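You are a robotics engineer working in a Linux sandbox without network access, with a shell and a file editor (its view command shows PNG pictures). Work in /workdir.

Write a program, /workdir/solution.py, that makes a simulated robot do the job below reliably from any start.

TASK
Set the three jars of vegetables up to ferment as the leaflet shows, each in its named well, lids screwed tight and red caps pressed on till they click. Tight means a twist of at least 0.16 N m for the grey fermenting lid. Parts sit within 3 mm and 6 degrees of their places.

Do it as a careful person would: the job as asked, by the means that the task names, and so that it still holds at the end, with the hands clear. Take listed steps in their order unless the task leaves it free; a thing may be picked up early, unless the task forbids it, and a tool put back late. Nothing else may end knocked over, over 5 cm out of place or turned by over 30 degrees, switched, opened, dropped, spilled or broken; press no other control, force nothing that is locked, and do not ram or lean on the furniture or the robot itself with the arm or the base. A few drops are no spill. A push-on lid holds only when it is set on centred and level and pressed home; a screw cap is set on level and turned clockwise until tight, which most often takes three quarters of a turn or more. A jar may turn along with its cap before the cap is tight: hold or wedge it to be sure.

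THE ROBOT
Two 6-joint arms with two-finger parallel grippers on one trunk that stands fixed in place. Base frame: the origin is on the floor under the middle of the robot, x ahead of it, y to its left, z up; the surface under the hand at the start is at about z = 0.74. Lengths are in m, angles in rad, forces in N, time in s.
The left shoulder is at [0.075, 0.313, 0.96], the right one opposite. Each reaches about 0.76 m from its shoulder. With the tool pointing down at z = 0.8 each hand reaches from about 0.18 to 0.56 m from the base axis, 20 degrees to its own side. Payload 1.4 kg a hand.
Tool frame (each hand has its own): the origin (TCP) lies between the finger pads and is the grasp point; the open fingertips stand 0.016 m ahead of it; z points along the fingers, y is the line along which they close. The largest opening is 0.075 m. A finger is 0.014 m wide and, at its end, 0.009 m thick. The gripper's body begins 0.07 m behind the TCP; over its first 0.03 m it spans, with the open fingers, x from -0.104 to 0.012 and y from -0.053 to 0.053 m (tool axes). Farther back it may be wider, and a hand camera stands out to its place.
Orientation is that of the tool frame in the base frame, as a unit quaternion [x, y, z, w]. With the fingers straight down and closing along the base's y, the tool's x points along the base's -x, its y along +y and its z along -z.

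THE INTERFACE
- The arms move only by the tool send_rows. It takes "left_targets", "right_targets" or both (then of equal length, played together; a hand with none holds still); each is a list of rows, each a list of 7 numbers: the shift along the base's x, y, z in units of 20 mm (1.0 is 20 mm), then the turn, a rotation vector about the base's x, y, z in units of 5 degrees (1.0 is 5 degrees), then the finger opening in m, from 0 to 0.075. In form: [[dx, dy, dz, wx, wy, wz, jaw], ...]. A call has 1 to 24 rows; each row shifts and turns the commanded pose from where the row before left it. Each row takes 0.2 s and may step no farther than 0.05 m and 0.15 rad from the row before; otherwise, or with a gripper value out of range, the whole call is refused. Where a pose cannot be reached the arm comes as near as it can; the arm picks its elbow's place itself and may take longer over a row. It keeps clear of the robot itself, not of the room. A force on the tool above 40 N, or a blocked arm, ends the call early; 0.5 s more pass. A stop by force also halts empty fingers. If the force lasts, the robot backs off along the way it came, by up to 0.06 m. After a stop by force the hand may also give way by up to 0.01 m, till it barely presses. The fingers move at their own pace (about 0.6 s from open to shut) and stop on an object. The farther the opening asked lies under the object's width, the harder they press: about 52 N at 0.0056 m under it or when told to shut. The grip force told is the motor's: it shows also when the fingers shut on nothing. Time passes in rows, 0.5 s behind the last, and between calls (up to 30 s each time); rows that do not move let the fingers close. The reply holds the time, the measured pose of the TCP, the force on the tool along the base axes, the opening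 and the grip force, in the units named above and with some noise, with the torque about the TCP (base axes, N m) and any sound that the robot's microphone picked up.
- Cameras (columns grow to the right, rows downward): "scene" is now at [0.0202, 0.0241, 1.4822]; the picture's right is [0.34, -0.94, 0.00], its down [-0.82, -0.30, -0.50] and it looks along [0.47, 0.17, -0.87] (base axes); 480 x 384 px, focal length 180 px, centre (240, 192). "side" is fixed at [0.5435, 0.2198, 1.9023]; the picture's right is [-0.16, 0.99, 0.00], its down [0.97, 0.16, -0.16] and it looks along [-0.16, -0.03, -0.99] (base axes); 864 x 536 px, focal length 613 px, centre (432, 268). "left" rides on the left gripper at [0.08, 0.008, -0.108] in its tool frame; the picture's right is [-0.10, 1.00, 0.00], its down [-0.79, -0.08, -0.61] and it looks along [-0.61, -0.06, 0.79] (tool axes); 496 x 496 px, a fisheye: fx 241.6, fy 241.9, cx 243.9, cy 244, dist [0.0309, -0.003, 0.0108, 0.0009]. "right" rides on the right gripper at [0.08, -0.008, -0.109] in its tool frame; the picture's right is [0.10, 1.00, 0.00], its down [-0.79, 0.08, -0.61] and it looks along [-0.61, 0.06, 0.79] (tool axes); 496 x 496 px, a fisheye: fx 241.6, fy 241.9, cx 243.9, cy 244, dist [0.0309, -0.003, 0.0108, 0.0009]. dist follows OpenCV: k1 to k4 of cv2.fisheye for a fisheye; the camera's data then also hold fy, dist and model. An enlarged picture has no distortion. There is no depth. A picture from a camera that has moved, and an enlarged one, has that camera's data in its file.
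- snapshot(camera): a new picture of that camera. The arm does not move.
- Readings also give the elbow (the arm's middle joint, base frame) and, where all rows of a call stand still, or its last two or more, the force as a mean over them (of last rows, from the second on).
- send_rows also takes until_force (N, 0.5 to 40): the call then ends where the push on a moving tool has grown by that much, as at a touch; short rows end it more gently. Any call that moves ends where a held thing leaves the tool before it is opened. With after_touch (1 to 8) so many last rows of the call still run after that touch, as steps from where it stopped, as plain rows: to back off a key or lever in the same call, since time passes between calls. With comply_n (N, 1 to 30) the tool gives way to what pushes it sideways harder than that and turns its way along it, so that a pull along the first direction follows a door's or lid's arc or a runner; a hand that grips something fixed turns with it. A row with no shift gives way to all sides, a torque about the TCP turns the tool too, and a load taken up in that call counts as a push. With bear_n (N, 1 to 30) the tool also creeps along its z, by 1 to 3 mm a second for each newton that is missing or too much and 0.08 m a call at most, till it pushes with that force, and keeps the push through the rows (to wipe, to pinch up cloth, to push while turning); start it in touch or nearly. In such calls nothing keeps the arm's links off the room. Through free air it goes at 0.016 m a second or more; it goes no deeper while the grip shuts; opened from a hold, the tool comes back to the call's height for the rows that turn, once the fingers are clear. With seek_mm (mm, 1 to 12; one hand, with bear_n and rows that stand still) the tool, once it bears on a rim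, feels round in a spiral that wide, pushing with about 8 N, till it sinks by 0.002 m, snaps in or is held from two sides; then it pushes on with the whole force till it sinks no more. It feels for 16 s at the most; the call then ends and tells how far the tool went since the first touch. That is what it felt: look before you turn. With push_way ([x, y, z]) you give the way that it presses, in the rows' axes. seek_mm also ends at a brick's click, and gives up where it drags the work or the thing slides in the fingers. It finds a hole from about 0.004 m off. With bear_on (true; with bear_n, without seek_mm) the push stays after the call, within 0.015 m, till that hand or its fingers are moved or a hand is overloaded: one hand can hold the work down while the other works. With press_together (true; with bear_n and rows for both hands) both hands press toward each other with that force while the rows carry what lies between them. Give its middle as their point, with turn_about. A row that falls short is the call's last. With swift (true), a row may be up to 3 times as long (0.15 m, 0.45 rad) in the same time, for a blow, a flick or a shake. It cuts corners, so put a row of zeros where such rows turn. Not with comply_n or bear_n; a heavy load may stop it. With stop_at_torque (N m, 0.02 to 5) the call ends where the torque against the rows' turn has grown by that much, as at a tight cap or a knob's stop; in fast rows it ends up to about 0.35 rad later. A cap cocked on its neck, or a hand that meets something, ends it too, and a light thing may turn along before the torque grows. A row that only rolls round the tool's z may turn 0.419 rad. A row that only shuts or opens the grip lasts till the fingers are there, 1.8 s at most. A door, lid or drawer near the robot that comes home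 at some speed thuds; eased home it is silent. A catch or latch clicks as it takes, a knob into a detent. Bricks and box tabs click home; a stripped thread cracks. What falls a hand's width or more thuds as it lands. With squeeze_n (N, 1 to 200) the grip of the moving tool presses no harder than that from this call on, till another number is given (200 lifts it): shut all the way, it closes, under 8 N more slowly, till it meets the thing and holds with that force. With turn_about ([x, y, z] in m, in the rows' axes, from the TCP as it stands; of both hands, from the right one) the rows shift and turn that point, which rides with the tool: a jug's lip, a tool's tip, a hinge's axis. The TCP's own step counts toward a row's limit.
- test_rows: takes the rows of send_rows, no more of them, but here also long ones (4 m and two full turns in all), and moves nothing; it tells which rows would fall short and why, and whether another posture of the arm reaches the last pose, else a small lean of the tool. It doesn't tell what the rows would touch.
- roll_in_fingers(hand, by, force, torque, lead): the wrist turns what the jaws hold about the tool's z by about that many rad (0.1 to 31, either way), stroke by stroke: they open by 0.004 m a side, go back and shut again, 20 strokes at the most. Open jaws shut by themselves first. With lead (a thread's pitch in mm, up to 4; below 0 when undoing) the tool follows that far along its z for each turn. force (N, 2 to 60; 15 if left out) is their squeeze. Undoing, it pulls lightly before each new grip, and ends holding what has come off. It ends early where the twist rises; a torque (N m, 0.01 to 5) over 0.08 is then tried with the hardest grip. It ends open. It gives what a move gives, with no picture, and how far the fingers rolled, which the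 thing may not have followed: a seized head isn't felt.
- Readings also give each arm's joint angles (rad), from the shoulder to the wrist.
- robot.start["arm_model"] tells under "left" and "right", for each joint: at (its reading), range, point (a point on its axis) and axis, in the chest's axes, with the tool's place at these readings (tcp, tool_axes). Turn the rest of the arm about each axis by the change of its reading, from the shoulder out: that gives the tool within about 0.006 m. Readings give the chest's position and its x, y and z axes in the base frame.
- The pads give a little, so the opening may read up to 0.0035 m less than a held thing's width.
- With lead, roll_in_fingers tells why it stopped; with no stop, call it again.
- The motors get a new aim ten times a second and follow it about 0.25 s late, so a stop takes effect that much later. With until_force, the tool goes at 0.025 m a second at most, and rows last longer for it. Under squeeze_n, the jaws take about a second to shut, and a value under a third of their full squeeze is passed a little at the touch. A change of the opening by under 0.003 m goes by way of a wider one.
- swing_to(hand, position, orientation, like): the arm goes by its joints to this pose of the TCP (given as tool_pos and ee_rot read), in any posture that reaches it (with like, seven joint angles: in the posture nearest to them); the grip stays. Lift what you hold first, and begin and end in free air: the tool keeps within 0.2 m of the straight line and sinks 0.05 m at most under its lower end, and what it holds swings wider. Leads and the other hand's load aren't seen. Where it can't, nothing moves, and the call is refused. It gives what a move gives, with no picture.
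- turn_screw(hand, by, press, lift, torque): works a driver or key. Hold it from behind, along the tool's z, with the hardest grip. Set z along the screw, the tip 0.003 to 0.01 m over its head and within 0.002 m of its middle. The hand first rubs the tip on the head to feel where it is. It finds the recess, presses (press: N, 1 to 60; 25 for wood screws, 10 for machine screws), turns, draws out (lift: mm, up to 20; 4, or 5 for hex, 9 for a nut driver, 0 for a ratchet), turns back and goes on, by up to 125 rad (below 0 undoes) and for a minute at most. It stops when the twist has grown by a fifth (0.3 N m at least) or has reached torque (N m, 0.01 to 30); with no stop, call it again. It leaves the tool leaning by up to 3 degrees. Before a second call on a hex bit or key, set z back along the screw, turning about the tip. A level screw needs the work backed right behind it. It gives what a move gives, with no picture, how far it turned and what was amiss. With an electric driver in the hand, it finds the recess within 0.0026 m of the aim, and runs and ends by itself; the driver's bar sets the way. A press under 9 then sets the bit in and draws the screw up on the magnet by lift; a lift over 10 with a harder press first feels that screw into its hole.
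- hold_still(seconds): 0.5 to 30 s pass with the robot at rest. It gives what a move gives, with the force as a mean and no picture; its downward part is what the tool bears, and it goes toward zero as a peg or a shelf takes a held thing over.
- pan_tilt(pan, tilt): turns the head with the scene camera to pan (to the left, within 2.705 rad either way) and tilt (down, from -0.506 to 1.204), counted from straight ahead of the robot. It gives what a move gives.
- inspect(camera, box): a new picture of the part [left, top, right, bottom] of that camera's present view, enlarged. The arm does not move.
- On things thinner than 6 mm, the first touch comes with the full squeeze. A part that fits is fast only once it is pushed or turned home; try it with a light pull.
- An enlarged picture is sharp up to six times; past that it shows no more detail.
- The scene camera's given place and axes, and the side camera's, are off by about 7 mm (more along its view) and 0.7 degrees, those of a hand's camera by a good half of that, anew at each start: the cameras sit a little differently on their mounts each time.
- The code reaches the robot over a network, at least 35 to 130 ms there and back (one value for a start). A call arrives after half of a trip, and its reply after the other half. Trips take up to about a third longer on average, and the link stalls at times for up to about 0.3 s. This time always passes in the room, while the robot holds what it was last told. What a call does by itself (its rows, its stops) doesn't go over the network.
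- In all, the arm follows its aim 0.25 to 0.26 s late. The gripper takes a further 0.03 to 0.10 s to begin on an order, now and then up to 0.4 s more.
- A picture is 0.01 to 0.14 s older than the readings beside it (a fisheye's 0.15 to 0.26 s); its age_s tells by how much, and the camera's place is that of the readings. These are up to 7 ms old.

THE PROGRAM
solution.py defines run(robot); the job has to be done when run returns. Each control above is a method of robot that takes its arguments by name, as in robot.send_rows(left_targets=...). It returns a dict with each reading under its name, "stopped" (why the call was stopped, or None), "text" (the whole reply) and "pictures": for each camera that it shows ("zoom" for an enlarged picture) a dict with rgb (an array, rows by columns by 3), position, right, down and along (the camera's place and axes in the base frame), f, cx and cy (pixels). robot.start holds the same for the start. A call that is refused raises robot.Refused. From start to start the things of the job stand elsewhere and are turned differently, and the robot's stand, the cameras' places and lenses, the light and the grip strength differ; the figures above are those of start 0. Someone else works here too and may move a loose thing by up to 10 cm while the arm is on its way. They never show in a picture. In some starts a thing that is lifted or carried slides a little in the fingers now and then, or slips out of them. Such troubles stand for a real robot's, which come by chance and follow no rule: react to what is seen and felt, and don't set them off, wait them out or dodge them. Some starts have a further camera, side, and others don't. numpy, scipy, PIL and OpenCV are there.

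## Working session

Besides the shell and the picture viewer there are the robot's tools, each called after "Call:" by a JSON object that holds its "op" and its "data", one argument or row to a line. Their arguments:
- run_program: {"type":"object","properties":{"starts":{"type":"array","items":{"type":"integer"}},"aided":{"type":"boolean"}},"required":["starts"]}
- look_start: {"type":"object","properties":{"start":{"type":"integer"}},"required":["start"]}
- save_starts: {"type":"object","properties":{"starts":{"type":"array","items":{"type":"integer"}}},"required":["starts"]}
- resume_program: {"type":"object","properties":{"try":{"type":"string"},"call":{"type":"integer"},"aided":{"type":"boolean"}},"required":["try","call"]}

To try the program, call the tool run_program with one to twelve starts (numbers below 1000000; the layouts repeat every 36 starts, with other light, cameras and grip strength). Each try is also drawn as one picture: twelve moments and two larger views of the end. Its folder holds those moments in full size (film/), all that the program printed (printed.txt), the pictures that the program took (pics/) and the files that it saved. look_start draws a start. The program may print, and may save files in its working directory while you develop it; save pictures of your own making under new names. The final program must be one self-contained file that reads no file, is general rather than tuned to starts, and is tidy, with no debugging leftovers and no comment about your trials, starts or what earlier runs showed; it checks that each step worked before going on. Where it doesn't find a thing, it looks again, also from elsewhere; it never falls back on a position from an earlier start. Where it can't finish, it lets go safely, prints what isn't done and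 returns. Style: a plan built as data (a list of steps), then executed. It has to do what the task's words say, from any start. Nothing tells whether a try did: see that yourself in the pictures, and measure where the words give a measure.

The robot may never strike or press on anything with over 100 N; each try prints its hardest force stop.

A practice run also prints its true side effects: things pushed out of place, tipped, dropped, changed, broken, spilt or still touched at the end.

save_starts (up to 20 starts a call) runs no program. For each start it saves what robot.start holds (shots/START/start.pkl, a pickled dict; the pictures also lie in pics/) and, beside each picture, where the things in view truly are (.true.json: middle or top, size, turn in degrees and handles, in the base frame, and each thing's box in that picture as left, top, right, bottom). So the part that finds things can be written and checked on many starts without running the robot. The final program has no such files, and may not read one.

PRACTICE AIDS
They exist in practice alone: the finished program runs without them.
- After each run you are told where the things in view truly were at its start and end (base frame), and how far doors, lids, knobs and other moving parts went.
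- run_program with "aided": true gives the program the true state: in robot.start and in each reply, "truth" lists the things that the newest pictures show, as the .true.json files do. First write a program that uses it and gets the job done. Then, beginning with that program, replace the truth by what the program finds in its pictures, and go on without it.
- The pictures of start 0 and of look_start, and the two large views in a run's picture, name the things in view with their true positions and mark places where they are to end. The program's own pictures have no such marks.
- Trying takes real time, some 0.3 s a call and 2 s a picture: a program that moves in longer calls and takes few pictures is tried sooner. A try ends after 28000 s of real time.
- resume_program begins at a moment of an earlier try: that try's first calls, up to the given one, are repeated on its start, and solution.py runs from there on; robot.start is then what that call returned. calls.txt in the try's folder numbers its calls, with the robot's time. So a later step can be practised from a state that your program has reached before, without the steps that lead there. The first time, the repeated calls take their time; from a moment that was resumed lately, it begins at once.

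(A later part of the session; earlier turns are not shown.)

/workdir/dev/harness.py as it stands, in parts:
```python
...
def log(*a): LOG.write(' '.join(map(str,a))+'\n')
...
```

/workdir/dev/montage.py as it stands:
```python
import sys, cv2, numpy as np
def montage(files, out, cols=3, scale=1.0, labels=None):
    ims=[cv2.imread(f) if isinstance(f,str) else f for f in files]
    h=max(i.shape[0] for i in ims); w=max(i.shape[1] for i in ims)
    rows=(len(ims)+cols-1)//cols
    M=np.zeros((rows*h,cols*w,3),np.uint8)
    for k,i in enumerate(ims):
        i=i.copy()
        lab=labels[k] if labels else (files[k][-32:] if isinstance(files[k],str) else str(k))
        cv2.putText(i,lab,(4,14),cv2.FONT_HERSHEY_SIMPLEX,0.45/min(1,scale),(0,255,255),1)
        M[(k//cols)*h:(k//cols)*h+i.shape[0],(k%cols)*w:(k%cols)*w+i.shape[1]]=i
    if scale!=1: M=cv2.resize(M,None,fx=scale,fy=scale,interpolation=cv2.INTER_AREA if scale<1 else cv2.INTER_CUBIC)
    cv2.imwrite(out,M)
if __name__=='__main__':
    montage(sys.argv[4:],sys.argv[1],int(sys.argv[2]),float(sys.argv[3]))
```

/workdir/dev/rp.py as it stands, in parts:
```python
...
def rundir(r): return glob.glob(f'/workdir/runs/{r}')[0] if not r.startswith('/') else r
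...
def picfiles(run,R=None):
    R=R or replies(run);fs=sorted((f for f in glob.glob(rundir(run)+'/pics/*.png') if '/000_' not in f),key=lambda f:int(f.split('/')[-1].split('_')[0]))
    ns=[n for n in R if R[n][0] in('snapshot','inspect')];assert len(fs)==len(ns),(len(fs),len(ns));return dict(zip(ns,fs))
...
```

Call:
{"op": "run_program", "data": {
  "starts": [1,2,5,8,12,16],
  "aided": true
}}

```text
start 1: the program ran to its end; ended at 1117 s after 629 calls; force stops 0; side effects: none; picture: runs/028_start1/film.png
truly, at the start (base frame, m): fermenting jar stand middle [0.37, 0.265, 0.754], turned -90.0 degrees; kraut jar middle [0.449, 0.627, 0.792], turned 95.0 degrees; stoneware weight middle [0.424, 0.702, 0.755], turned -159.0 degrees; clear airlock middle [0.657, -0.016, 0.774], turned -82.0 degrees; yellow airlock float middle [0.49, 0.318, 0.755], turned 17.0 degrees; beet jar middle [0.383, 0.525, 0.792], turned 171.0 degrees; stoneware weight middle [0.291, 0.534, 0.755], turned 131.0 degrees; clear airlock middle [0.4, -0.2, 0.774], turned 3.0 degrees; yellow airlock float middle [0.468, -0.134, 0.755], turned -5.0 degrees; carrot jar middle [0.539, 0.713, 0.792], turned 138.0 degrees; stoneware weight middle [0.348, 0.642, 0.755], turned -25.0 degrees; clear airlock middle [0.342, -0.116, 0.774], turned 47.0 degrees; yellow airlock float middle [0.566, -0.199, 0.755], turned 170.0 degrees; grey fermenting lid middle [0.492, 0.444, 0.754], turned 9.0 degrees; red airlock cap middle [0.469, 0.251, 0.746], turned -18.0 degrees; grey fermenting lid middle [0.601, 0.603, 0.754], turned -46.0 degrees
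truly, at the end (base frame, m): fermenting jar stand middle [0.37, 0.265, 0.754], turned -90.0 degrees; kraut jar middle [0.449, 0.627, 0.792], turned 95.0 degrees; stoneware weight middle [0.424, 0.702, 0.755], turned -159.0 degrees; clear airlock middle [0.657, -0.016, 0.774], turned -82.0 degrees; yellow airlock float middle [0.376, 0.262, 0.923], turned -46.0 degrees; beet jar middle [0.372, 0.263, 0.802], turned 101.0 degrees; stoneware weight middle [0.291, 0.534, 0.755], turned 131.0 degrees; clear airlock middle [0.372, 0.263, 0.889], turned 104.0 degrees; yellow airlock float middle [0.468, -0.134, 0.755], turned -5.0 degrees; carrot jar middle [0.539, 0.713, 0.792], turned 138.0 degrees; clear airlock middle [0.342, -0.116, 0.774], turned 47.0 degrees; yellow airlock float middle [0.566, -0.199, 0.755], turned 170.0 degrees; grey fermenting lid middle [0.492, 0.444, 0.754], turned 9.0 degrees; red airlock cap middle [0.469, 0.251, 0.746], turned -18.0 degrees; grey fermenting lid middle [0.601, 0.603, 0.754], turned -46.0 degrees; red airlock cap middle [0.275, 0.161, 0.746], turned 108.0 degrees
undone 1

start 2: the program ran to its end; ended at 326 s after 152 calls; force stops 0; side effects: none; picture: runs/028_start2/film.png
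truly, at the start (base frame, m): fermenting jar stand middle [0.317, 0.197, 0.754], turned -92.0 degrees; kraut jar middle [0.445, 0.501, 0.792], turned -134.0 degrees; stoneware weight middle [0.418, 0.619, 0.755], turned -17.0 degrees; clear airlock middle [0.561, -0.223, 0.774], turned 111.0 degrees; yellow airlock float middle [0.234, 0.207, 0.755], turned -167.0 degrees; beet jar middle [0.533, 0.493, 0.792], turned -176.0 degrees; stoneware weight middle [0.64, 0.567, 0.755], turned 136.0 degrees; clear airlock middle [0.327, -0.274, 0.774], turned 175.0 degrees; yellow airlock float middle [0.409, -0.004, 0.755], turned 115.0 degrees; carrot jar middle [0.257, 0.587, 0.792], turned 81.0 degrees; stoneware weight middle [0.337, 0.424, 0.755], turned 76.0 degrees; clear airlock middle [0.27, -0.191, 0.774], turned -90.0 degrees; yellow airlock float middle [0.26, 0.012, 0.755], turned 112.0 degrees; grey fermenting lid middle [0.449, 0.281, 0.754], turned -73.0 degrees; red airlock cap middle [0.307, -0.063, 0.746], turned -65.0 degrees; grey fermenting lid middle [0.426, 0.195, 0.754], turned 85.0 degrees
truly, at the end (base frame, m): fermenting jar stand middle [0.317, 0.197, 0.754], turned -92.0 degrees; kraut jar middle [0.445, 0.501, 0.792], turned -134.0 degrees; stoneware weight middle [0.418, 0.619, 0.755], turned -17.0 degrees; clear airlock middle [0.561, -0.223, 0.774], turned 111.0 degrees; yellow airlock float middle [0.234, 0.207, 0.755], turned -167.0 degrees; beet jar middle [0.338, 0.701, 0.769], turned 47.0 degrees; stoneware weight middle [0.64, 0.567, 0.755], turned 136.0 degrees; clear airlock middle [0.327, -0.274, 0.774], turned 175.0 degrees; yellow airlock float middle [0.393, 0.002, 0.751], turned -135.0 degrees; carrot jar middle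 [0.257, 0.587, 0.792], turned 81.0 degrees; stoneware weight middle [0.411, 0.406, 0.754], turned 20.0 degrees; clear airlock middle [0.293, 0.002, 0.757], turned -55.0 degrees; yellow airlock float middle [0.258, 0.014, 0.755], turned 111.0 degrees; grey fermenting lid middle [0.449, 0.281, 0.754], turned -73.0 degrees; red airlock cap middle [0.307, -0.063, 0.746], turned -64.0 degrees; grey fermenting lid middle [0.426, 0.195, 0.754], turned 85.0 degrees
undone 6

start 5: the program ran to its end; ended at 644 s after 303 calls; force stops 0; side effects: none; picture: runs/028_start5/film.png
truly, at the start (base frame, m): fermenting jar stand middle [0.359, 0.192, 0.754], turned -89.0 degrees; kraut jar middle [0.3, 0.587, 0.792], turned 154.0 degrees; stoneware weight middle [0.293, 0.463, 0.755], turned 65.0 degrees; clear airlock middle [0.395, -0.081, 0.757], turned -98.0 degrees; yellow airlock float middle [0.388, -0.121, 0.755], turned 95.0 degrees; beet jar middle [0.53, 0.641, 0.792], turned 72.0 degrees; stoneware weight middle [0.371, 0.685, 0.755], turned -158.0 degrees; clear airlock middle [0.407, -0.272, 0.774], turned 39.0 degrees; yellow airlock float middle [0.248, -0.121, 0.755], turned 175.0 degrees; carrot jar middle [0.412, 0.533, 0.792], turned 104.0 degrees; stoneware weight middle [0.292, 0.388, 0.755], turned -153.0 degrees; clear airlock middle [0.311, -0.171, 0.774], turned -158.0 degrees; yellow airlock float middle [0.517, -0.267, 0.755], turned 55.0 degrees; grey fermenting lid middle [0.413, 0.41, 0.754], turned -54.0 degrees; red airlock cap middle [0.262, 0.056, 0.746], turned -11.0 degrees; grey fermenting lid middle [0.479, 0.192, 0.754], turned 34.0 degrees
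truly, at the end (base frame, m): fermenting jar stand middle [0.359, 0.192, 0.754], turned -89.0 degrees; kraut jar middle [0.3, 0.587, 0.792], turned 154.0 degrees; stoneware weight middle [0.293, 0.463, 0.755], turned 65.0 degrees; clear airlock middle [0.395, -0.081, 0.757], turned -98.0 degrees; yellow airlock float middle [0.388, -0.121, 0.755], turned 95.0 degrees; beet jar middle [0.36, 0.191, 0.802], turned -18.0 degrees; stoneware weight middle [0.371, 0.685, 0.755], turned -158.0 degrees; clear airlock middle [0.407, -0.272, 0.774], turned 39.0 degrees; yellow airlock float middle [0.248, -0.121, 0.755], turned 175.0 degrees; carrot jar middle [0.412, 0.533, 0.792], turned 104.0 degrees; stoneware weight middle [0.36, 0.192, 0.837], turned -66.0 degrees; clear airlock middle [0.27, -0.07, 0.757], turned -178.0 degrees; yellow airlock float middle [0.482, 0.061, 0.751], turned 132.0 degrees; grey fermenting lid middle [0.413, 0.41, 0.754], turned -54.0 degrees; red airlock cap middle [0.262, 0.056, 0.746], turned -11.0 degrees; grey fermenting lid middle [0.479, 0.192, 0.754], turned 34.0 degrees
undone 3

start 8: the program ran to its end; ended at 803 s after 404 calls; force stops 0; side effects: none; picture: runs/028_start8/film.png
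truly, at the start (base frame, m): fermenting jar stand middle [0.313, 0.157, 0.754], turned 88.0 degrees; kraut jar middle [0.389, 0.633, 0.792], turned -68.0 degrees; stoneware weight middle [0.284, 0.37, 0.755], turned 26.0 degrees; clear airlock middle [0.641, -0.174, 0.774], turned 20.0 degrees; yellow airlock float middle [0.341, -0.04, 0.755], turned -59.0 degrees; beet jar middle [0.563, 0.501, 0.792], turned -60.0 degrees; stoneware weight middle [0.495, 0.332, 0.755], turned 83.0 degrees; clear airlock middle [0.483, 0.138, 0.774], turned 165.0 degrees; yellow airlock float middle [0.384, -0.258, 0.755], turned -166.0 degrees; carrot jar middle [0.362, 0.426, 0.792], turned -90.0 degrees; stoneware weight middle [0.472, 0.495, 0.755], turned 44.0 degrees; clear airlock middle [0.566, -0.293, 0.774], turned -158.0 degrees; yellow airlock float middle [0.31, -0.366, 0.755], turned -9.0 degrees; grey fermenting lid middle [0.447, 0.233, 0.754], turned -142.0 degrees; red airlock cap middle [0.481, 0.015, 0.746], turned 79.0 degrees; grey fermenting lid middle [0.342, -0.147, 0.754], turned 67.0 degrees
truly, at the end (base frame, m): fermenting jar stand middle [0.313, 0.157, 0.754], turned 88.0 degrees; kraut jar middle [0.389, 0.633, 0.792], turned -68.0 degrees; stoneware weight middle [0.284, 0.37, 0.755], turned 26.0 degrees; clear airlock middle [0.641, -0.174, 0.774], turned 20.0 degrees; yellow airlock float middle [0.341, -0.04, 0.755], turned -59.0 degrees; beet jar middle [0.313, 0.158, 0.802], turned -119.0 degrees; stoneware weight middle [0.312, 0.158, 0.837], turned 51.0 degrees; clear airlock middle [0.313, 0.158, 0.889], turned 132.0 degrees; yellow airlock float middle [0.384, -0.258, 0.755], turned -166.0 degrees; carrot jar middle [0.362,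 0.426, 0.792], turned -90.0 degrees; stoneware weight middle [0.472, 0.495, 0.755], turned 44.0 degrees; clear airlock middle [0.566, -0.293, 0.774], turned -158.0 degrees; yellow airlock float middle [0.314, 0.158, 0.895], turned 35.0 degrees; grey fermenting lid middle [0.447, 0.233, 0.754], turned -142.0 degrees; red airlock cap middle [0.313, 0.158, 0.92], turned 83.0 degrees; grey fermenting lid middle [0.313, 0.158, 0.856], turned 69.0 degrees
undone 0

start 12: the program ran to its end; ended at 344 s after 179 calls; force stops 0; side effects: none; picture: runs/028_start12/film.png
truly, at the start (base frame, m): fermenting jar stand middle [0.397, 0.183, 0.754], turned -69.0 degrees; kraut jar middle [0.678, 0.562, 0.792], turned 103.0 degrees; stoneware weight middle [0.433, 0.447, 0.755], turned -96.0 degrees; clear airlock middle [0.569, -0.011, 0.774], turned 93.0 degrees; yellow airlock float middle [0.347, -0.284, 0.755], turned -101.0 degrees; beet jar middle [0.505, 0.44, 0.792], turned -99.0 degrees; stoneware weight middle [0.487, 0.622, 0.755], turned -82.0 degrees; clear airlock middle [0.378, -0.128, 0.774], turned -175.0 degrees; yellow airlock float middle [0.558, 0.098, 0.755], turned -65.0 degrees; carrot jar middle [0.593, 0.394, 0.792], turned 1.0 degrees; stoneware weight middle [0.417, 0.382, 0.755], turned -176.0 degrees; clear airlock middle [0.44, -0.113, 0.774], turned 75.0 degrees; yellow airlock float middle [0.426, -0.236, 0.755], turned 113.0 degrees; grey fermenting lid middle [0.415, 0.541, 0.754], turned -113.0 degrees; red airlock cap middle [0.579, 0.197, 0.746], turned -160.0 degrees; grey fermenting lid middle [0.783, 0.373, 0.754], turned 28.0 degrees
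truly, at the end (base frame, m): fermenting jar stand middle [0.397, 0.183, 0.754], turned -69.0 degrees; kraut jar middle [0.678, 0.562, 0.792], turned 103.0 degrees; stoneware weight middle [0.527, 0.294, 0.754], turned -90.0 degrees; clear airlock middle [0.569, -0.011, 0.774], turned 93.0 degrees; yellow airlock float middle [0.347, -0.284, 0.755], turned -101.0 degrees; beet jar middle [0.36, 0.658, 0.769], turned 135.0 degrees; stoneware weight middle [0.487, 0.622, 0.755], turned -82.0 degrees; clear airlock middle [0.378, -0.128, 0.774], turned -175.0 degrees; yellow airlock float middle [0.558, 0.098, 0.755], turned -65.0 degrees; carrot jar middle [0.593, 0.394, 0.792], turned 1.0 degrees; stoneware weight middle [0.417, 0.382, 0.755], turned -176.0 degrees; clear airlock middle [0.469, -0.036, 0.757], turned -45.0 degrees; yellow airlock float middle [0.365, -0.022, 0.751], turned 135.0 degrees; grey fermenting lid middle [0.415, 0.541, 0.754], turned -113.0 degrees; red airlock cap middle [0.579, 0.197, 0.746], turned -160.0 degrees; grey fermenting lid middle [0.783, 0.373, 0.754], turned 28.0 degrees
undone 6

start 16: the program ran to its end; ended at 833 s after 438 calls; force stops 0; side effects: none; picture: runs/028_start16/film.png
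truly, at the start (base frame, m): fermenting jar stand middle [0.434, 0.221, 0.754], turned -90.0 degrees; kraut jar middle [0.486, 0.688, 0.792], turned -56.0 degrees; stoneware weight middle [0.564, 0.362, 0.755], turned -96.0 degrees; clear airlock middle [0.721, -0.09, 0.774], turned 22.0 degrees; yellow airlock float middle [0.391, -0.012, 0.755], turned -3.0 degrees; beet jar middle [0.428, 0.487, 0.792], turned -107.0 degrees; stoneware weight middle [0.483, 0.595, 0.755], turned -11.0 degrees; clear airlock middle [0.621, -0.03, 0.774], turned 168.0 degrees; yellow airlock float middle [0.445, 0.024, 0.755], turned -129.0 degrees; carrot jar middle [0.62, 0.616, 0.792], turned -93.0 degrees; stoneware weight middle [0.378, 0.61, 0.755], turned 110.0 degrees; clear airlock middle [0.61, -0.215, 0.774], turned 138.0 degrees; yellow airlock float middle [0.384, -0.119, 0.755], turned 85.0 degrees; grey fermenting lid middle [0.572, 0.441, 0.754], turned 61.0 degrees; red airlock cap middle [0.468, -0.206, 0.746], turned -86.0 degrees; grey fermenting lid middle [0.561, 0.185, 0.754], turned -69.0 degrees
truly, at the end (base frame, m): fermenting jar stand middle [0.434, 0.221, 0.754], turned -90.0 degrees; kraut jar middle [0.486, 0.688, 0.792], turned -56.0 degrees; stoneware weight middle [0.564, 0.362, 0.755], turned -96.0 degrees; clear airlock middle [0.721, -0.09, 0.774], turned 22.0 degrees; yellow airlock float middle [0.391, -0.012, 0.755], turned -3.0 degrees; beet jar middle [0.434, 0.221, 0.802], turned -157.0 degrees; stoneware weight middle [0.483, 0.595, 0.755], turned -11.0 degrees; clear airlock middle [0.621, -0.03, 0.774], turned 168.0 degrees; yellow airlock float middle [0.445, 0.024, 0.755], turned -129.0 degrees; carrot jar middle [0.62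, 0.616, 0.792], turned -93.0 degrees; stoneware weight middle [0.433, 0.222, 0.837], turned 56.0 degrees; clear airlock middle [0.434, 0.221, 0.889], turned -179.0 degrees; yellow airlock float middle [0.435, 0.221, 0.895], turned 128.0 degrees; grey fermenting lid middle [0.434, 0.221, 0.856], turned 9.0 degrees; red airlock cap middle [0.468, -0.206, 0.746], turned -86.0 degrees; grey fermenting lid middle [0.561, 0.185, 0.754], turned -69.0 degrees
undone 0
```

```bash
cd /workdir/dev && cat > sm2.py <<'E'
import sys,glob,re
for d in sorted(glob.glob(f'/workdir/runs/{sys.argv[1]}_start{sys.argv[2] if len(sys.argv)>2 else "*"}'),key=lambda d:int(d.split('start')[1])):
    print('==',d.split('/')[-1]);seen=False;n=0
    for l in open(d+'/log.txt'):
        l=l.rstrip()
        m=re.match(r'  (?:look|drv) (\d+)',l)
        if m: n=m[1]
        if l.startswith('TOPPLED'): seen=True
        if not seen or 'toppled' in l or "thud" in l: continue
        if l.startswith(('TOPPLED','CANNOT','HANDED','UNDONE','Traceback','  RESTS','  FOUND','  LOSE','  MEET')): print(n,l.strip()[:150])
        elif l.startswith('PICK'): print(n,re.sub(r'short \S+ ','',l)[:110])
        elif l.startswith('TROUBLE'): print(n,re.sub(r"[' ]*(fit|fetch):\d+[', ]*",'',l)[:190])
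        elif 'TEXT' in l and 'snap' not in l: print(n,l.strip()[:140])
E
python sm2.py 028
```

```text
== 028_start1
29 TOPPLED jar [299.7 2.6 783.1] lean 88
40 FOUND jar [303.2 11.5 769.0] lean 90 [0.7 0.7 0.0] share 0.79 [-8.8 -7.5 0.0]
40 PICK jar left at[303.2 11.5 769.0] cost 2.09 tilt 70 place ('[295.7 -54.2 740.0]', '[0.0 0.0 1.0]')
46 RESTS 47 jar False now 521@90/0.78 | -369@0/0.15 522@90/0.78 true tilt 90
65 PICK jar left at[300.4 -57.5 792.6] cost 0.01 tilt 15 place False
69 RESTS 70 jar False now 650@0/0.84 | -130@90/0.43 647@0/0.84 true tilt 0
89 PICK weight left at[352.0 633.9 754.5] cost -1.17 tilt 35 place ('[320.9 691.0 792.2]', '[-0.7 -0.7 -0.2]')
100 LOSE weight [309.1 680.3 786.8]
102 TOPPLED weight [309.1 680.3 786.8] lean 100
113 FOUND weight [301.6 668.5 754.4] lean 127 [-0.6 -0.6 -0.6] share 0.83 [3.6 -9.5 0.4]
117 PICK weight left at[302.0 668.7 754.4] cost 4.04 tilt 112 place False
122 RESTS 123 weight False now 144@127/0.70 | -154@180/0.24 -153@0/0.26 142@127/0.70 true tilt 128
128 MEET [300.0 100.0 940.0] [-0.4 -0.8 0.5] taker [-0.0 180.0] giver [-112.0 179.7]
144 HANDED
156 PICK weight left at[402.3 -113.9 754.8] cost 0.23 tilt 15 place False
162 RESTS 163 weight False now 216@0/0.83 | -1@127/0.50 30@180/0.55 216@0/0.83 true tilt 0
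182 CANNOT TOPPLE lid
182 PICK lid left at[491.5 124.7 753.9] cost 0.02 tilt 15 place False
228 PICK airlock right at[385.7 -211.7 774.0] cost -1.18 tilt 25 place ('[364.7 59.8 785.4]', '[-0.7 -0.7 0.1]')
241 LOSE airlock [338.5 36.0 787.6]
243 TOPPLED airlock [338.5 36.0 787.6] lean 85
257 FOUND airlock [325.4 18.2 757.2] lean 90 [-0.7 -0.7 0.0] share 0.74 [-9.6 -8.8 0.2]
257 PICK airlock left at[325.4 18.2 757.2] cost 2.63 tilt 60 place ('[520.7 530.8 740.0]', '[0.0 0.0 1.0]')
262 RESTS 263 airlock False now 437@90/0.73 | -612@180/0.21 -476@0/0.09 429@90/0.72 true tilt 90
280 PICK airlock left at[521.4 530.4 774.0] cost 0.02 tilt 15 place False
284 RESTS 285 airlock False now 666@0/0.87 | 662@0/0.87 70@90/0.57 -253@180/0.38 true tilt 0
307 PICK float left at[486.6 307.2 755.0] cost -1.01 tilt 45 place ('[411.2 490.4 780.3]', '[-0.7 0.7 0.2]')
317 LOSE float [401.8 499.0 781.8]
319 TOPPLED float [401.8 499.0 781.8] lean 80
330 FOUND float [406.7 494.0 750.5] lean 90 [0.7 -0.7 -0.0] share 0.93 [-0.3 -9.0 -0.5]
330 PICK float left at[406.7 494.0 750.5] cost 4.23 tilt 84 place False
334 RESTS 335 float False now 111@90/0.75 | -124@180/0.32 109@90/0.74 -26@0/0.44 true tilt 90
341 MEET [380.0 100.0 1070.0] [-0.5 -0.9 0.0] taker [-0.0 90.0] giver [-83.9 179.8]
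359 HANDED
371 PICK float left at[401.8 -216.3 755.2] cost 0.79 tilt 35 place False
376 RESTS 377 float False now 195@0/0.93 | 55@90/0.63 130@180/0.69 203@0/0.94 true tilt 180
396 TROUBLE Moved('the float sits 6.5 mm aside, -7.1 mm high and leans 1 degrees') at [check_seat:1941']
396 CANNOT TOPPLE cap
396 PICK cap left at[399.2 -35.7 745.8] cost 0.04 tilt 15 place False
441 TROUBLE Trouble('the cap does not go onto the airlock') at [lower_in:2088']
471 TROUBLE Trouble('the cap does not go onto the airlock') at [lower_in:2088']
483 PICK cap left at[311.9 756.8 746.1] cost 0.03 tilt 15 place False
520 TROUBLE Trouble('the cap does not go onto the airlock') at [lower_in:2088']
558 TROUBLE Trouble('the cap does not go onto the airlock') at [lower_in:2088']
570 PICK cap left at[313.0 756.1 746.2] cost 0.03 tilt 15 place False
616 TROUBLE Trouble('the cap does not go onto the airlock') at [lower_in:2088']
629 UNDONE ['cap for the beet'] calls 629 cpu 144 wall 1364
== 028_start2
29 TOPPLED jar [333.9 698.9 789.6] lean 80
40 FOUND jar [339.6 688.8 769.1] lean 90 [0.7 -0.7 0.0] share 0.74 [1.6 -12.2 0.1]
40 PICK jar left at[339.6 688.8 769.1] cost 1.98 tilt 55 place False
46 FOUND jar [316.4 714.6 769.2] lean 89 [-0.7 0.7 0.0] share 0.71 [-21.6 13.6 0.2]
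46 RESTS 47 jar True now 175@90/0.58 | -564@0/0.19 281@90/0.71 true tilt 90
46 TROUBLE Moved('the jar does not rest as it seemed to') at [pick:1959', 'check_loose:1898']
46 PICK jar left at[316.4 714.6 769.2] cost 2.50 tilt 65 place ('[255.0 725.0 740.0]', '[0.0 0.0 1.0]')
51 FOUND jar [340.1 693.4 767.7] lean 90 [0.7 -0.7 -0.0] share 0.85 [2.1 -7.6 -1.3]
51 RESTS 52 jar True now -47@89/0.47 | 417@90/0.90 -439@0/0.19 -364@89/0.30 true tilt 90
51 TROUBLE Moved('the jar does not rest as it seemed to') at [pick:1959', 'check_loose:1898']
51 PICK jar left at[340.1 693.4 767.7] cost 2.04 tilt 55 place False
56 FOUND jar [317.6 715.2 768.9] lean 90 [-0.7 0.7 0.0] share 0.66 [-20.4 14.2 -0.1]
56 RESTS 57 jar True now 92@90/0.54 | -397@0/0.16 211@90/0.67 true tilt 90
56 TROUBLE Moved('the jar does not rest as it seemed to') at [pick:1959', 'check_loose:1898']
56 PICK jar left at[317.6 715.2 768.9] cost 2.51 tilt 65 place ('[255.0 725.0 740.0]', '[0.0 0.0 1.0]')
61 FOUND jar [340.1 693.3 768.2] lean 90 [0.7 -0.7 -0.0] share 0.85 [2.1 -7.7 -0.8]
61 RESTS 62 jar True now -33@90/0.48 | 438@90/0.91 -574@0/0.18 true tilt 90
61 TROUBLE Moved('the jar does not rest as it seemed to') at [pick:1959', 'check_loose:1898']
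61 PICK jar left at[340.1 693.3 768.2] cost 2.02 tilt 55 place False
66 FOUND jar [317.7 715.2 768.6] lean 89 [-0.7 0.7 0.0] share 0.70 [-20.3 14.2 -0.4]
66 RESTS 67 jar True now 158@90/0.58 | -562@0/0.19 256@90/0.69 true tilt 90
66 TROUBLE Moved('the jar does not rest as it seemed to') at [pick:1959', 'check_loose:1898']
66 PICK weight left at[336.3 416.8 754.6] cost -0.76 tilt 35 place ('[449.4 380.0 792.2]', '[-1.0 0.0 -0.2]')
79 LOSE weight [433.6 377.9 785.4]
81 TOPPLED weight [433.6 377.9 785.4] lean 100
92 FOUND weight [407.8 395.2 754.4] lean 127 [-0.3 -0.8 -0.6] share 0.75 [-3.2 -10.8 0.4]
92 CANNOT TOPPLE lid
92 PICK airlock right at[261.4 -200.6 774.0] cost -1.26 tilt 25 place ('[354.0 14.0 785.4]', '[-0.7 -0.7 0.1]')
108 LOSE airlock [328.7 -11.2 786.5]
110 TOPPLED airlock [328.7 -11.2 786.5] lean 85
124 FOUND airlock [287.5 -5.6 757.4] lean 90 [-0.8 -0.6 0.0] share 0.67 [-5.5 -7.6 0.4]
124 PICK float right at[404.1 -13.5 755.0] cost -1.10 tilt 55 place ('[400.4 -20.4 780.3]', '[-0.7 0.7 0.2]')
139 LOSE float [389.9 -10.5 780.4]
141 TOPPLED float [389.9 -10.5 780.4] lean 80
152 FOUND float [388.1 -7.1 750.5] lean 90 [-0.7 0.7 -0.0] share 1.00 [-4.9 -9.1 -0.5]
152 CANNOT TOPPLE cap
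152 UNDONE ['jar for the beet', 'weight for the beet', 'lid for the beet', 'airlock for the beet', 'float for the beet', 'cap for the beet'] calls 152 cpu
== 028_start5
31 TOPPLED jar [265.6 749.8 786.6] lean 95
42 FOUND jar [271.5 759.5 769.0] lean 90 [1.0 0.0 0.0] share 0.61 [-1.5 0.5 1.0]
46 PICK jar left at[271.4 759.9 769.0] cost 4.15 tilt 98 place False
52 FOUND jar [273.4 761.5 768.2] lean 90 [-1.0 -0.0 0.0] share 0.78 [0.4 2.5 0.2]
52 RESTS 53 jar True now 125@90/0.56 | -453@0/0.25 524@90/0.78 true tilt 90
52 TROUBLE Moved('the jar does not rest as it seemed to') at [hand_over:2032', 'pick:1959', 'check_loose:1898']
52 PICK jar left at[273.4 761.5 768.2] cost 1.96 tilt 50 place False
57 RESTS 58 jar False now 514@90/0.76 | -487@0/0.19 511@90/0.75 true tilt 90
81 PICK weight left at[291.9 388.2 754.7] cost -0.79 tilt 55 place ('[294.6 726.9 792.2]', '[-1.0 0.0 -0.2]')
94 LOSE weight [280.4 727.3 788.2]
96 TOPPLED weight [280.4 727.3 788.2] lean 100
107 FOUND weight [324.0 729.1 754.6] lean 0 [-0.0 -0.0 1.0] share 0.87 [3.0 2.1 -0.4]
107 PICK weight left at[324.0 729.1 754.6] cost 0.17 tilt 15 place False
110 RESTS 111 weight False now -304@0/0.06 | -175@127/0.18 true tilt None
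110 LOSE weight [324.1 729.1 754.6]
110 FOUND weight [252.4 733.5 754.5] lean 127 [-0.2 0.8 -0.6] share 0.55 [1.4 -0.5 -0.5]
110 TROUBLE Moved('the weight is not where it was') at [pick:1959', 'check_loose:1904']
110 PICK weight left at[252.4 733.5 754.5] cost 4.11 tilt 133 place False
114 FOUND weight [251.7 735.5 755.7] lean 0 [0.0 -0.0 1.0] share 0.86 [0.7 1.5 0.7]
114 RESTS 115 weight True now 68@127/0.61 | 62@127/0.61 40@180/0.56 245@0/0.86 true tilt 0
114 TROUBLE Moved('the weight does not rest as it seemed to') at [hand_over:2032', 'pick:1959', 'check_loose:1898']
114 PICK weight left at[251.7 735.5 755.7] cost 0.18 tilt 15 place False
118 RESTS 119 weight False now 234@0/0.83 | -60@127/0.41 74@180/0.61 234@0/0.83 true tilt 0
136 CANNOT TOPPLE lid
136 PICK lid left at[471.0 68.4 753.9] cost 0.03 tilt 15 place False
182 PICK airlock left at[390.6 -82.8 756.8] cost -1.21 tilt 65 place ('[393.9 -61.8 798.5]', '[-0.7 0.7 -0.2]')
186 FOUND airlock [372.2 -79.9 756.2] lean 89 [1.0 -0.2 0.0] share 0.75 [-22.8 1.1 -0.8]
186 RESTS 187 airlock True now 648@90/0.83 | -738@180/0.22 -311@0/0.25 682@90/0.76 true tilt 91
186 PICK airlock left at[305.5 -171.7 774.1] cost -1.06 tilt 65 place ('[265.2 -6.2 779.8]', '[-0.0 -0.9 0.3]')
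199 LOSE airlock [263.8 -38.9 791.1]
201 TOPPLED airlock [263.8 -38.9 791.1] lean 70
215 FOUND airlock [265.0 -70.9 757.3] lean 90 [0.0 -1.0 0.0] share 0.69 [-5.0 -0.9 0.3]
215 PICK airlock right at[265.0 -70.9 757.3] cost 3.80 tilt 50 place ('[310.2 -128.1 740.0]', '[0.0 0.0 1.0]')
222 FOUND airlock [265.6 -89.4 757.1] lean 90 [-0.0 1.0 0.0] share 0.71 [-4.4 -19.4 0.1]
222 RESTS 223 airlock True now 446@90/0.76 | -625@180/0.23 -187@0/0.11 546@90/0.72 true tilt 90
222 TROUBLE Moved('the airlock does not rest as it seemed to') at [pick:1959', 'check_loose:1898']
222 PICK airlock left at[265.6 -89.4 757.1] cost 2.79 tilt 40 place ('[475.2 291.9 740.0]', '[0.0 0.0 1.0]')
231 FOUND airlock [265.4 -71.0 757.1] lean 90 [0.0 -1.0 -0.0] share 0.71 [-4.6 -1.0 0.1]
231 RESTS 232 airlock True now 301@90/0.66 | -552@180/0.22 608@90/0.71 true tilt 90
231 TROUBLE Moved('the airlock does not rest as it seemed to') at [pick:1959', 'check_loose:1898']
231 PICK airlock right at[265.4 -71.0 757.1] cost 3.88 tilt 50 place ('[310.2 -128.1 740.0]', '[0.0 0.0 1.0]')
239 FOUND airlock [265.9 -89.1 756.9] lean 90 [-0.0 1.0 0.0] share 0.72 [-4.1 -19.1 -0.1]
239 RESTS 240 airlock True now 474@90/0.77 | -671@180/0.18 -140@0/0.19 578@90/0.72 true tilt 90
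239 TROUBLE Moved('the airlock does not rest as it seemed to') at [pick:1959', 'check_loose:1898']
239 PICK airlock left at[265.9 -89.1 756.9] cost 2.79 tilt 40 place ('[475.2 291.9 740.0]', '[0.0 0.0 1.0]')
248 FOUND airlock [265.6 -70.8 757.1] lean 90 [0.0 -1.0 -0.0] share 0.75 [-4.4 -0.8 0.1]
248 RESTS 249 airlock True now 358@90/0.69 | -502@180/0.28 737@90/0.75 true tilt 90
248 TROUBLE Moved('the airlock does not rest as it seemed to') at [pick:1959', 'check_loose:1898']
248 PICK airlock right at[265.6 -70.8 757.1] cost 3.87 tilt 50 place ('[310.2 -128.1 740.0]', '[0.0 0.0 1.0]')
257 FOUND airlock [266.0 -89.2 756.8] lean 90 [-0.0 1.0 0.0] share 0.71 [-4.0 -19.2 -0.2]
257 RESTS 258 airlock True now 487@90/0.77 | -712@180/0.19 -145@0/0.19 560@90/0.71 true tilt 90
257 TROUBLE Moved('the airlock does not rest as it seemed to') at [pick:1959', 'check_loose:1898']
257 PICK float right at[512.3 -269.9 755.0] cost -1.01 tilt 35 place ('[485.6 62.3 780.3]', '[-0.7 -0.7 0.2]')
276 PICK float right at[512.4 -269.8 755.1] cost -1.01 tilt 35 place ('[485.6 62.3 780.3]', '[-0.7 -0.7 0.2]')
290 LOSE float [474.8 52.2 785.7]
292 TOPPLED float [474.8 52.2 785.7] lean 80
303 FOUND float [476.2 63.9 755.0] lean 0 [-0.0 -0.0 1.0] share 0.51 [-5.8 2.9 4.0]
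303 CANNOT TOPPLE cap
303 UNDONE ['airlock for the beet', 'float for the beet', 'cap for the beet'] calls 303 cpu 131 wall 717
== 028_start8
30 TOPPLED jar [264.5 593.9 787.3] lean 80
42 FOUND jar [276.8 603.0 768.0] lean 90 [-0.0 1.0 -0.0] share 0.64 [-5.2 -2.0 -1.0]
42 PICK jar left at[276.8 603.0 768.0] cost 2.15 tilt 75 place ('[515.0 600.0 740.0]', '[0.0 0.0 1.0]')
46 RESTS 47 jar False now 384@90/0.72 | 387@90/0.72 -282@0/0.22 true tilt 90
66 PICK jar left at[516.4 600.8 792.5] cost 0.11 tilt 25 place False
70 RESTS 71 jar False now 541@0/0.82 | -180@90/0.39 610@0/0.86 true tilt 0
92 PICK weight left at[490.5 327.4 754.7] cost -1.02 tilt 35 place ('[334.4 525.0 792.2]', '[-1.0 0.0 -0.2]')
104 LOSE weight [320.6 525.0 790.0]
106 TOPPLED weight [320.6 525.0 790.0] lean 100
117 FOUND weight [304.8 520.9 754.4] lean 127 [-0.8 0.0 -0.6] share 0.79 [-6.2 -7.1 0.4]
121 PICK weight left at[304.9 521.2 754.4] cost 4.10 tilt 119 place False
127 RESTS 128 weight False now 155@127/0.71 | -180@0/0.24 158@127/0.72 -114@180/0.30 true tilt 128
133 MEET [380.0 100.0 1070.0] [-0.5 -0.9 0.0] taker [-0.0 150.0] giver [-119.2 180.0]
150 HANDED
162 PICK weight right at[410.3 -358.4 754.7] cost 0.68 tilt 25 place False
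165 RESTS 166 weight False now 148@0/0.72 | -68@127/0.39 -70@180/0.39 136@0/0.70 true tilt 0
183 CANNOT TOPPLE lid
183 PICK lid left at[339.0 -153.1 753.9] cost 0.02 tilt 15 place False
237 PICK airlock right at[479.9 133.2 773.8] cost -1.21 tilt 65 place ('[236.3 -51.3 798.5]', '[0.7 -0.7 -0.2]')
243 RESTS 244 airlock False now 257@0/0.63 | -408@180/0.23 -20@90/0.47 266@0/0.63 true tilt 0
251 LOSE airlock [260.6 -73.3 792.6]
253 TOPPLED airlock [260.6 -73.3 792.6] lean 100
267 FOUND airlock [263.4 -76.8 757.0] lean 90 [0.7 -0.7 -0.0] share 0.62 [-2.6 -5.8 -0.0]
267 PICK airlock right at[263.4 -76.8 757.0] cost 2.65 tilt 60 place ('[485.0 150.0 740.0]', '[0.0 0.0 1.0]')
274 RESTS 275 airlock False now 410@90/0.71 | -586@180/0.21 -397@0/0.22 412@90/0.71 true tilt 90
289 PICK airlock left at[486.0 149.8 774.1] cost 0.01 tilt 15 place False
295 RESTS 296 airlock False now 708@0/0.90 | 708@0/0.90 53@90/0.56 -167@180/0.42 true tilt 0
314 PICK float right at[307.7 -373.8 755.1] cost -1.04 tilt 35 place ('[360.4 -124.6 780.3]', '[-0.7 -0.7 0.2]')
327 LOSE float [347.4 -135.4 779.8]
329 TOPPLED float [347.4 -135.4 779.8] lean 80
340 FOUND float [353.2 -129.7 750.5] lean 90 [-0.7 -0.7 -0.0] share 1.00 [-2.8 -6.7 -0.5]
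340 PICK float right at[353.2 -129.7 750.5] cost 2.63 tilt 40 place ('[290.0 -105.0 740.0]', '[0.0 0.0 1.0]')
344 RESTS 345 float False now 236@90/1.00 | -192@180/0.24 -91@0/0.32 236@90/1.00 true tilt 90
361 PICK float left at[289.7 -103.6 755.1] cost 0.13 tilt 15 place False
367 RESTS 368 float False now 185@0/0.92 | 135@180/0.70 43@90/0.60 201@0/0.95 true tilt 0
384 CANNOT TOPPLE cap
384 PICK cap left at[478.1 8.8 745.9] cost 0.03 tilt 15 place False
404 UNDONE [] calls 404 cpu 123 wall 945
== 028_start12
32 TOPPLED jar [369.8 655.1 785.6] lean 95
43 FOUND jar [356.9 649.7 769.0] lean 90 [0.7 0.7 -0.0] share 0.57 [-3.1 -8.3 -0.0]
47 PICK jar left at[357.2 650.3 769.0] cost 4.01 tilt 105 place False
52 FOUND jar [355.6 652.5 770.0] lean 90 [-0.7 -0.7 0.0] share 0.71 [-4.4 -5.5 1.0]
52 RESTS 53 jar True now -4@90/0.50 | 408@90/0.71 true tilt 90
52 TROUBLE Moved('the jar does not rest as it seemed to') at [hand_over:2032', 'pick:1959', 'check_loose:1898']
52 PICK jar left at[355.6 652.5 770.0] cost 1.93 tilt 30 place False
57 RESTS 58 jar False now 27@90/0.52 | -177@90/0.41 true tilt 90
61 LOSE jar [355.0 652.7 769.9]
61 TROUBLE Trouble('the jar is not between the fingers') at [pick:1966']
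72 FOUND jar [355.0 652.5 769.0] lean 90 [0.7 0.7 -0.0] share 0.58 [-5.0 -5.5 -0.0]
72 PICK jar left at[355.0 652.5 769.0] cost 4.01 tilt 105 place False
75 FOUND jar [355.0 652.8 769.8] lean 90 [-0.7 -0.7 0.0] share 0.78 [-5.0 -5.2 0.8]
75 RESTS 76 jar True now 33@90/0.52 | 517@90/0.77 true tilt 90
75 TROUBLE Moved('the jar does not rest as it seemed to') at [hand_over:2032', 'pick:1959', 'check_loose:1898']
75 PICK jar left at[355.0 652.8 769.8] cost 1.95 tilt 30 place False
80 RESTS 81 jar False now 116@90/0.57 | -200@90/0.40 true tilt 90
83 LOSE jar [354.6 652.9 769.7]
83 TROUBLE Trouble('the jar is not between the fingers') at [pick:1966']
94 FOUND jar [354.7 652.6 769.0] lean 90 [0.7 0.7 0.0] share 0.57 [-5.3 -5.4 0.0]
94 PICK jar left at[354.7 652.6 769.0] cost 4.01 tilt 105 place False
97 FOUND jar [354.9 652.8 769.6] lean 90 [-0.7 -0.7 0.0] share 0.78 [-5.1 -5.2 0.6]
97 RESTS 98 jar True now -35@90/0.48 | 528@90/0.78 true tilt 90
97 TROUBLE Moved('the jar does not rest as it seemed to') at [hand_over:2032', 'pick:1959', 'check_loose:1898']
97 PICK weight left at[430.2 442.1 754.8] cost -0.99 tilt 55 place ('[505.0 339.4 792.2]', '[-0.0 -1.0 -0.2]')
102 RESTS 103 weight False now 170@0/0.73 | -246@127/0.16 -300@180/0.17 167@0/0.73 true tilt 0
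113 LOSE weight [506.6 325.0 788.8]
115 TOPPLED weight [506.6 325.0 788.8] lean 100
126 FOUND weight [528.5 288.2 754.6] lean 0 [0.0 -0.0 1.0] share 0.50 [1.5 -5.8 0.6]
126 CANNOT TOPPLE lid
126 PICK airlock right at[439.5 -120.2 774.0] cost -1.07 tilt 45 place ('[483.7 -26.3 798.5]', '[-0.7 -0.7 -0.2]')
139 LOSE airlock [460.2 -50.0 793.8]
141 TOPPLED airlock [460.2 -50.0 793.8] lean 100
152 LOSE weight [528.0 288.5 754.6]
152 FOUND weight [516.1 288.6 754.4] lean 127 [0.1 0.8 -0.6] share 0.55 [-10.9 -5.4 0.4]
154 FOUND airlock [468.2 -41.7 757.1] lean 90 [-0.7 -0.7 -0.0] share 0.72 [-0.8 -5.7 0.1]
154 PICK float right at[426.1 -243.1 755.0] cost -1.17 tilt 25 place ('[365.4 -24.6 780.3]', '[-0.7 -0.7 0.2]')
166 LOSE float [355.7 -35.3 784.4]
168 TOPPLED float [355.7 -35.3 784.4] lean 80
179 FOUND float [363.0 -27.8 750.5] lean 90 [-0.7 -0.7 -0.0] share 0.95 [-2.0 -5.8 -0.5]
179 CANNOT TOPPLE cap
179 UNDONE ['jar for the beet', 'weight for the beet', 'lid for the beet', 'airlock for the beet', 'float for the beet', 'cap for the beet'] calls 179 cpu
== 028_start16
28 TOPPLED jar [376.3 496.0 788.7] lean 80
39 FOUND jar [386.1 483.9 769.0] lean 90 [0.7 -0.7 -0.0] share 0.63 [3.1 1.9 -0.0]
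39 PICK jar left at[386.1 483.9 769.0] cost 2.05 tilt 70 place ('[490.0 510.0 740.0]', '[0.0 0.0 1.0]')
43 RESTS 44 jar False now 410@90/0.72 | 426@90/0.91 -328@0/0.20 true tilt 90
63 PICK jar left at[494.9 512.4 792.5] cost 0.01 tilt 15 place False
67 RESTS 68 jar False now 647@0/0.85 | -324@90/0.22 653@0/0.85 true tilt 0
92 PICK weight left at[381.4 613.4 754.6] cost -1.12 tilt 55 place ('[344.8 580.2 792.2]', '[0.7 -0.7 -0.2]')
106 LOSE weight [356.0 569.4 787.9]
108 TOPPLED weight [356.0 569.4 787.9] lean 100
119 FOUND weight [362.5 560.2 754.4] lean 127 [0.6 -0.6 -0.6] share 0.90 [2.5 1.2 0.4]
123 PICK weight left at[362.3 560.2 754.4] cost 4.20 tilt 133 place False
129 RESTS 130 weight False now 244@127/0.91 | 38@0/0.55 164@127/0.78 102@180/0.66 true tilt 128
135 MEET [300.0 -100.0 940.0] [0.4 -0.7 0.5] taker [30.0 60.0] giver [133.1 -0.0]
152 HANDED
164 PICK weight right at[357.5 -315.4 754.7] cost 1.16 tilt 15 place ('[385.0 -60.0 740.0]', '[0.0 0.0 1.0]')
167 RESTS 168 weight False now 240@0/0.86 | 16@127/0.53 22@180/0.53 237@0/0.85 true tilt 0
180 PICK weight left at[384.5 -61.7 754.7] cost 0.15 tilt 15 place False
186 RESTS 187 weight False now 283@0/0.90 | -17@127/0.47 65@180/0.60 279@0/0.89 true tilt 0
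186 TROUBLE Trouble('one airlock is not where it was') at [pick:1959', 'check_loose:1908']
198 PICK weight left at[384.0 -61.1 754.7] cost 0.15 tilt 15 place False
202 RESTS 203 weight False now 207@0/0.79 | -27@127/0.46 87@180/0.63 207@0/0.79 true tilt 0
220 CANNOT TOPPLE lid
220 PICK lid left at[573.8 441.1 753.7] cost 0.07 tilt 15 place False
271 PICK airlock right at[605.5 -217.2 774.0] cost -1.28 tilt 65 place ('[331.3 -186.3 798.5]', '[0.7 -0.7 -0.2]')
285 LOSE airlock [355.3 -209.2 791.1]
287 TOPPLED airlock [355.3 -209.2 791.1] lean 100
300 FOUND airlock [347.9 -198.8 756.9] lean 90 [0.7 -0.7 -0.0] share 0.67 [-5.1 0.2 -0.1]
300 PICK airlock right at[347.9 -198.8 756.9] cost 2.68 tilt 60 place ('[505.0 15.0 740.0]', '[0.0 0.0 1.0]')
304 RESTS 305 airlock False now 323@90/0.67 | -554@180/0.25 -562@0/0.08 331@90/0.67 true tilt 90
320 PICK airlock left at[507.0 12.4 774.1] cost 0.12 tilt 20 place False
326 RESTS 327 airlock False now 712@0/0.88 | -365@180/0.33 1@90/0.50 711@0/0.88 true tilt 0
349 PICK float left at[379.3 -118.9 755.0] cost -1.18 tilt 55 place ('[370.0 435.2 780.3]', '[0.0 1.0 0.2]')
361 LOSE float [370.4 448.7 783.1]
363 TOPPLED float [370.4 448.7 783.1] lean 80
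373 FOUND float [362.7 440.8 755.0] lean 0 [0.0 0.0 1.0] share 0.49 [-6.3 0.8 4.0]
373 PICK float left at[362.7 440.8 755.0] cost 0.12 tilt 15 place False
376 FOUND float [370.2 442.2 750.5] lean 90 [-0.0 1.0 -0.0] share 0.68 [1.2 2.2 -0.5]
376 RESTS 377 float True now -131@0/0.21 | -212@180/0.20 -135@0/0.21 114@90/0.68 true tilt 90
376 TROUBLE Moved('the float does not rest as it seemed to') at [pick:1959', 'check_loose:1898']
376 PICK float left at[370.2 442.2 750.5] cost 2.97 tilt 60 place ('[505.0 480.0 740.0]', '[0.0 0.0 1.0]')
381 RESTS 382 float False now 221@90/0.95 | -142@180/0.21 -17@0/0.46 225@90/0.96 true tilt 90
395 PICK float left at[507.1 479.4 755.1] cost 0.12 tilt 15 place False
399 RESTS 400 float False now 223@0/0.99 | -15@90/0.47 144@180/0.71 221@0/0.99 true tilt 0
415 CANNOT TOPPLE cap
415 PICK cap left at[332.3 -38.2 746.0] cost 0.02 tilt 15 place False
438 UNDONE [] calls 438 cpu 142 wall 953
```

```bash
cd /workdir/dev && cat > z1.py <<'E'
from rp import *
import sys
out=sys.argv[1];fs=[];lab=[];C={}
for a in sys.argv[4:]:
    r,s,ns=a.split(':');run=f'{r}_start{s}'
    if run not in C: C[run]=picfiles(run)
    for n in ns.split(','):
        ov=n.endswith('o');n=int(n.rstrip('o'));fs.append(rundir(run)+f'/ov/{n:04d}.jpg' if ov else C[run][n]);lab.append(f'{s}:{n}')
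montage(fs,out,int(sys.argv[2]),float(sys.argv[3]),lab)
E
python z1.py m.png 4 0.8 028:1:335,377,356 028:8:368 028:2:47,52 028:12:53,58 028:5:223,232 028:16:377,382
```

```text
Traceback (most recent call last):
  File "/workdir/dev/z1.py", line 8, in <module>
    ov=n.endswith('o');n=int(n.rstrip('o'));fs.append(rundir(run)+f'/ov/{n:04d}.jpg' if ov else C[run][n]);lab.append(f'{s}:{n}')
                                                                                                ~~~~~~^^^
KeyError: 356
```

View /workdir/dev/m.png

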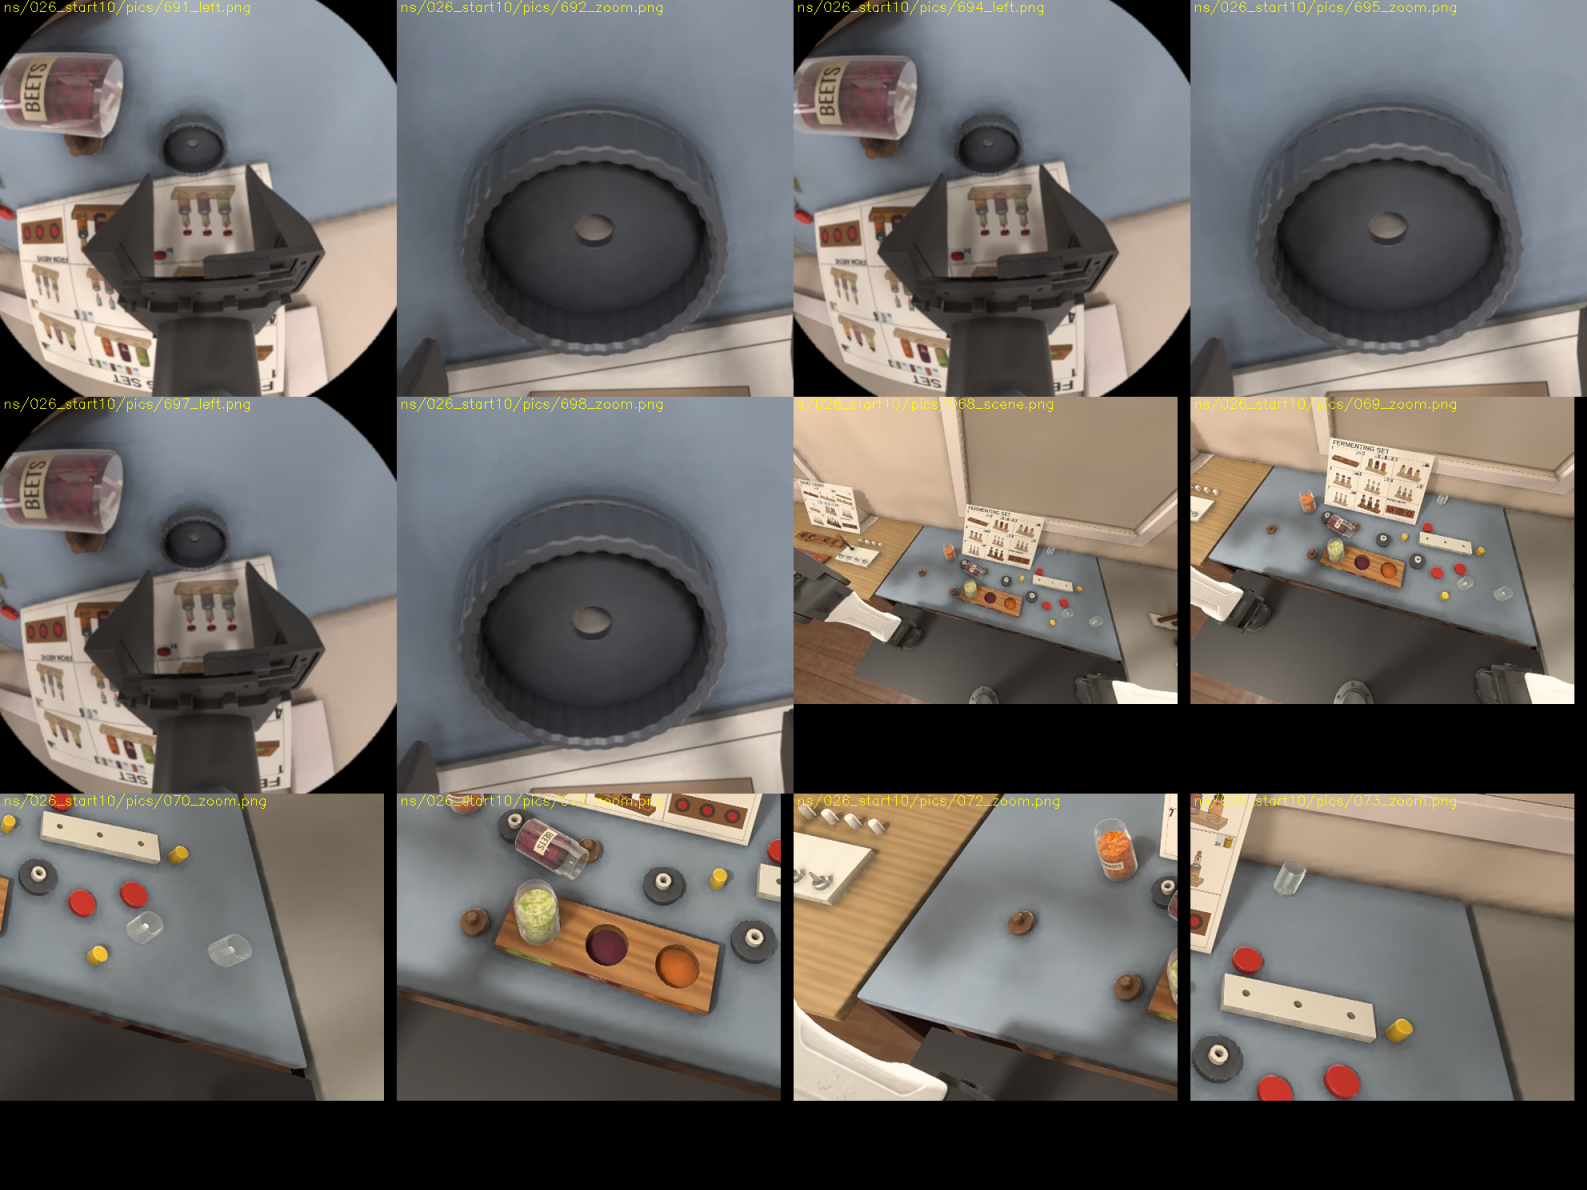

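```bash
cd /workdir/dev && sed -i 's/else C\[run\]\[n\])/else C[run][min(C[run],key=lambda k:abs(k-n))])/' z1.py && python z1.py m.png 4 0.7 028:1:335,377,349 028:8:368 028:2:47,52 028:12:53,58 028:5:223,232 028:16:377,382 && echo ok
```

```text
ok
```

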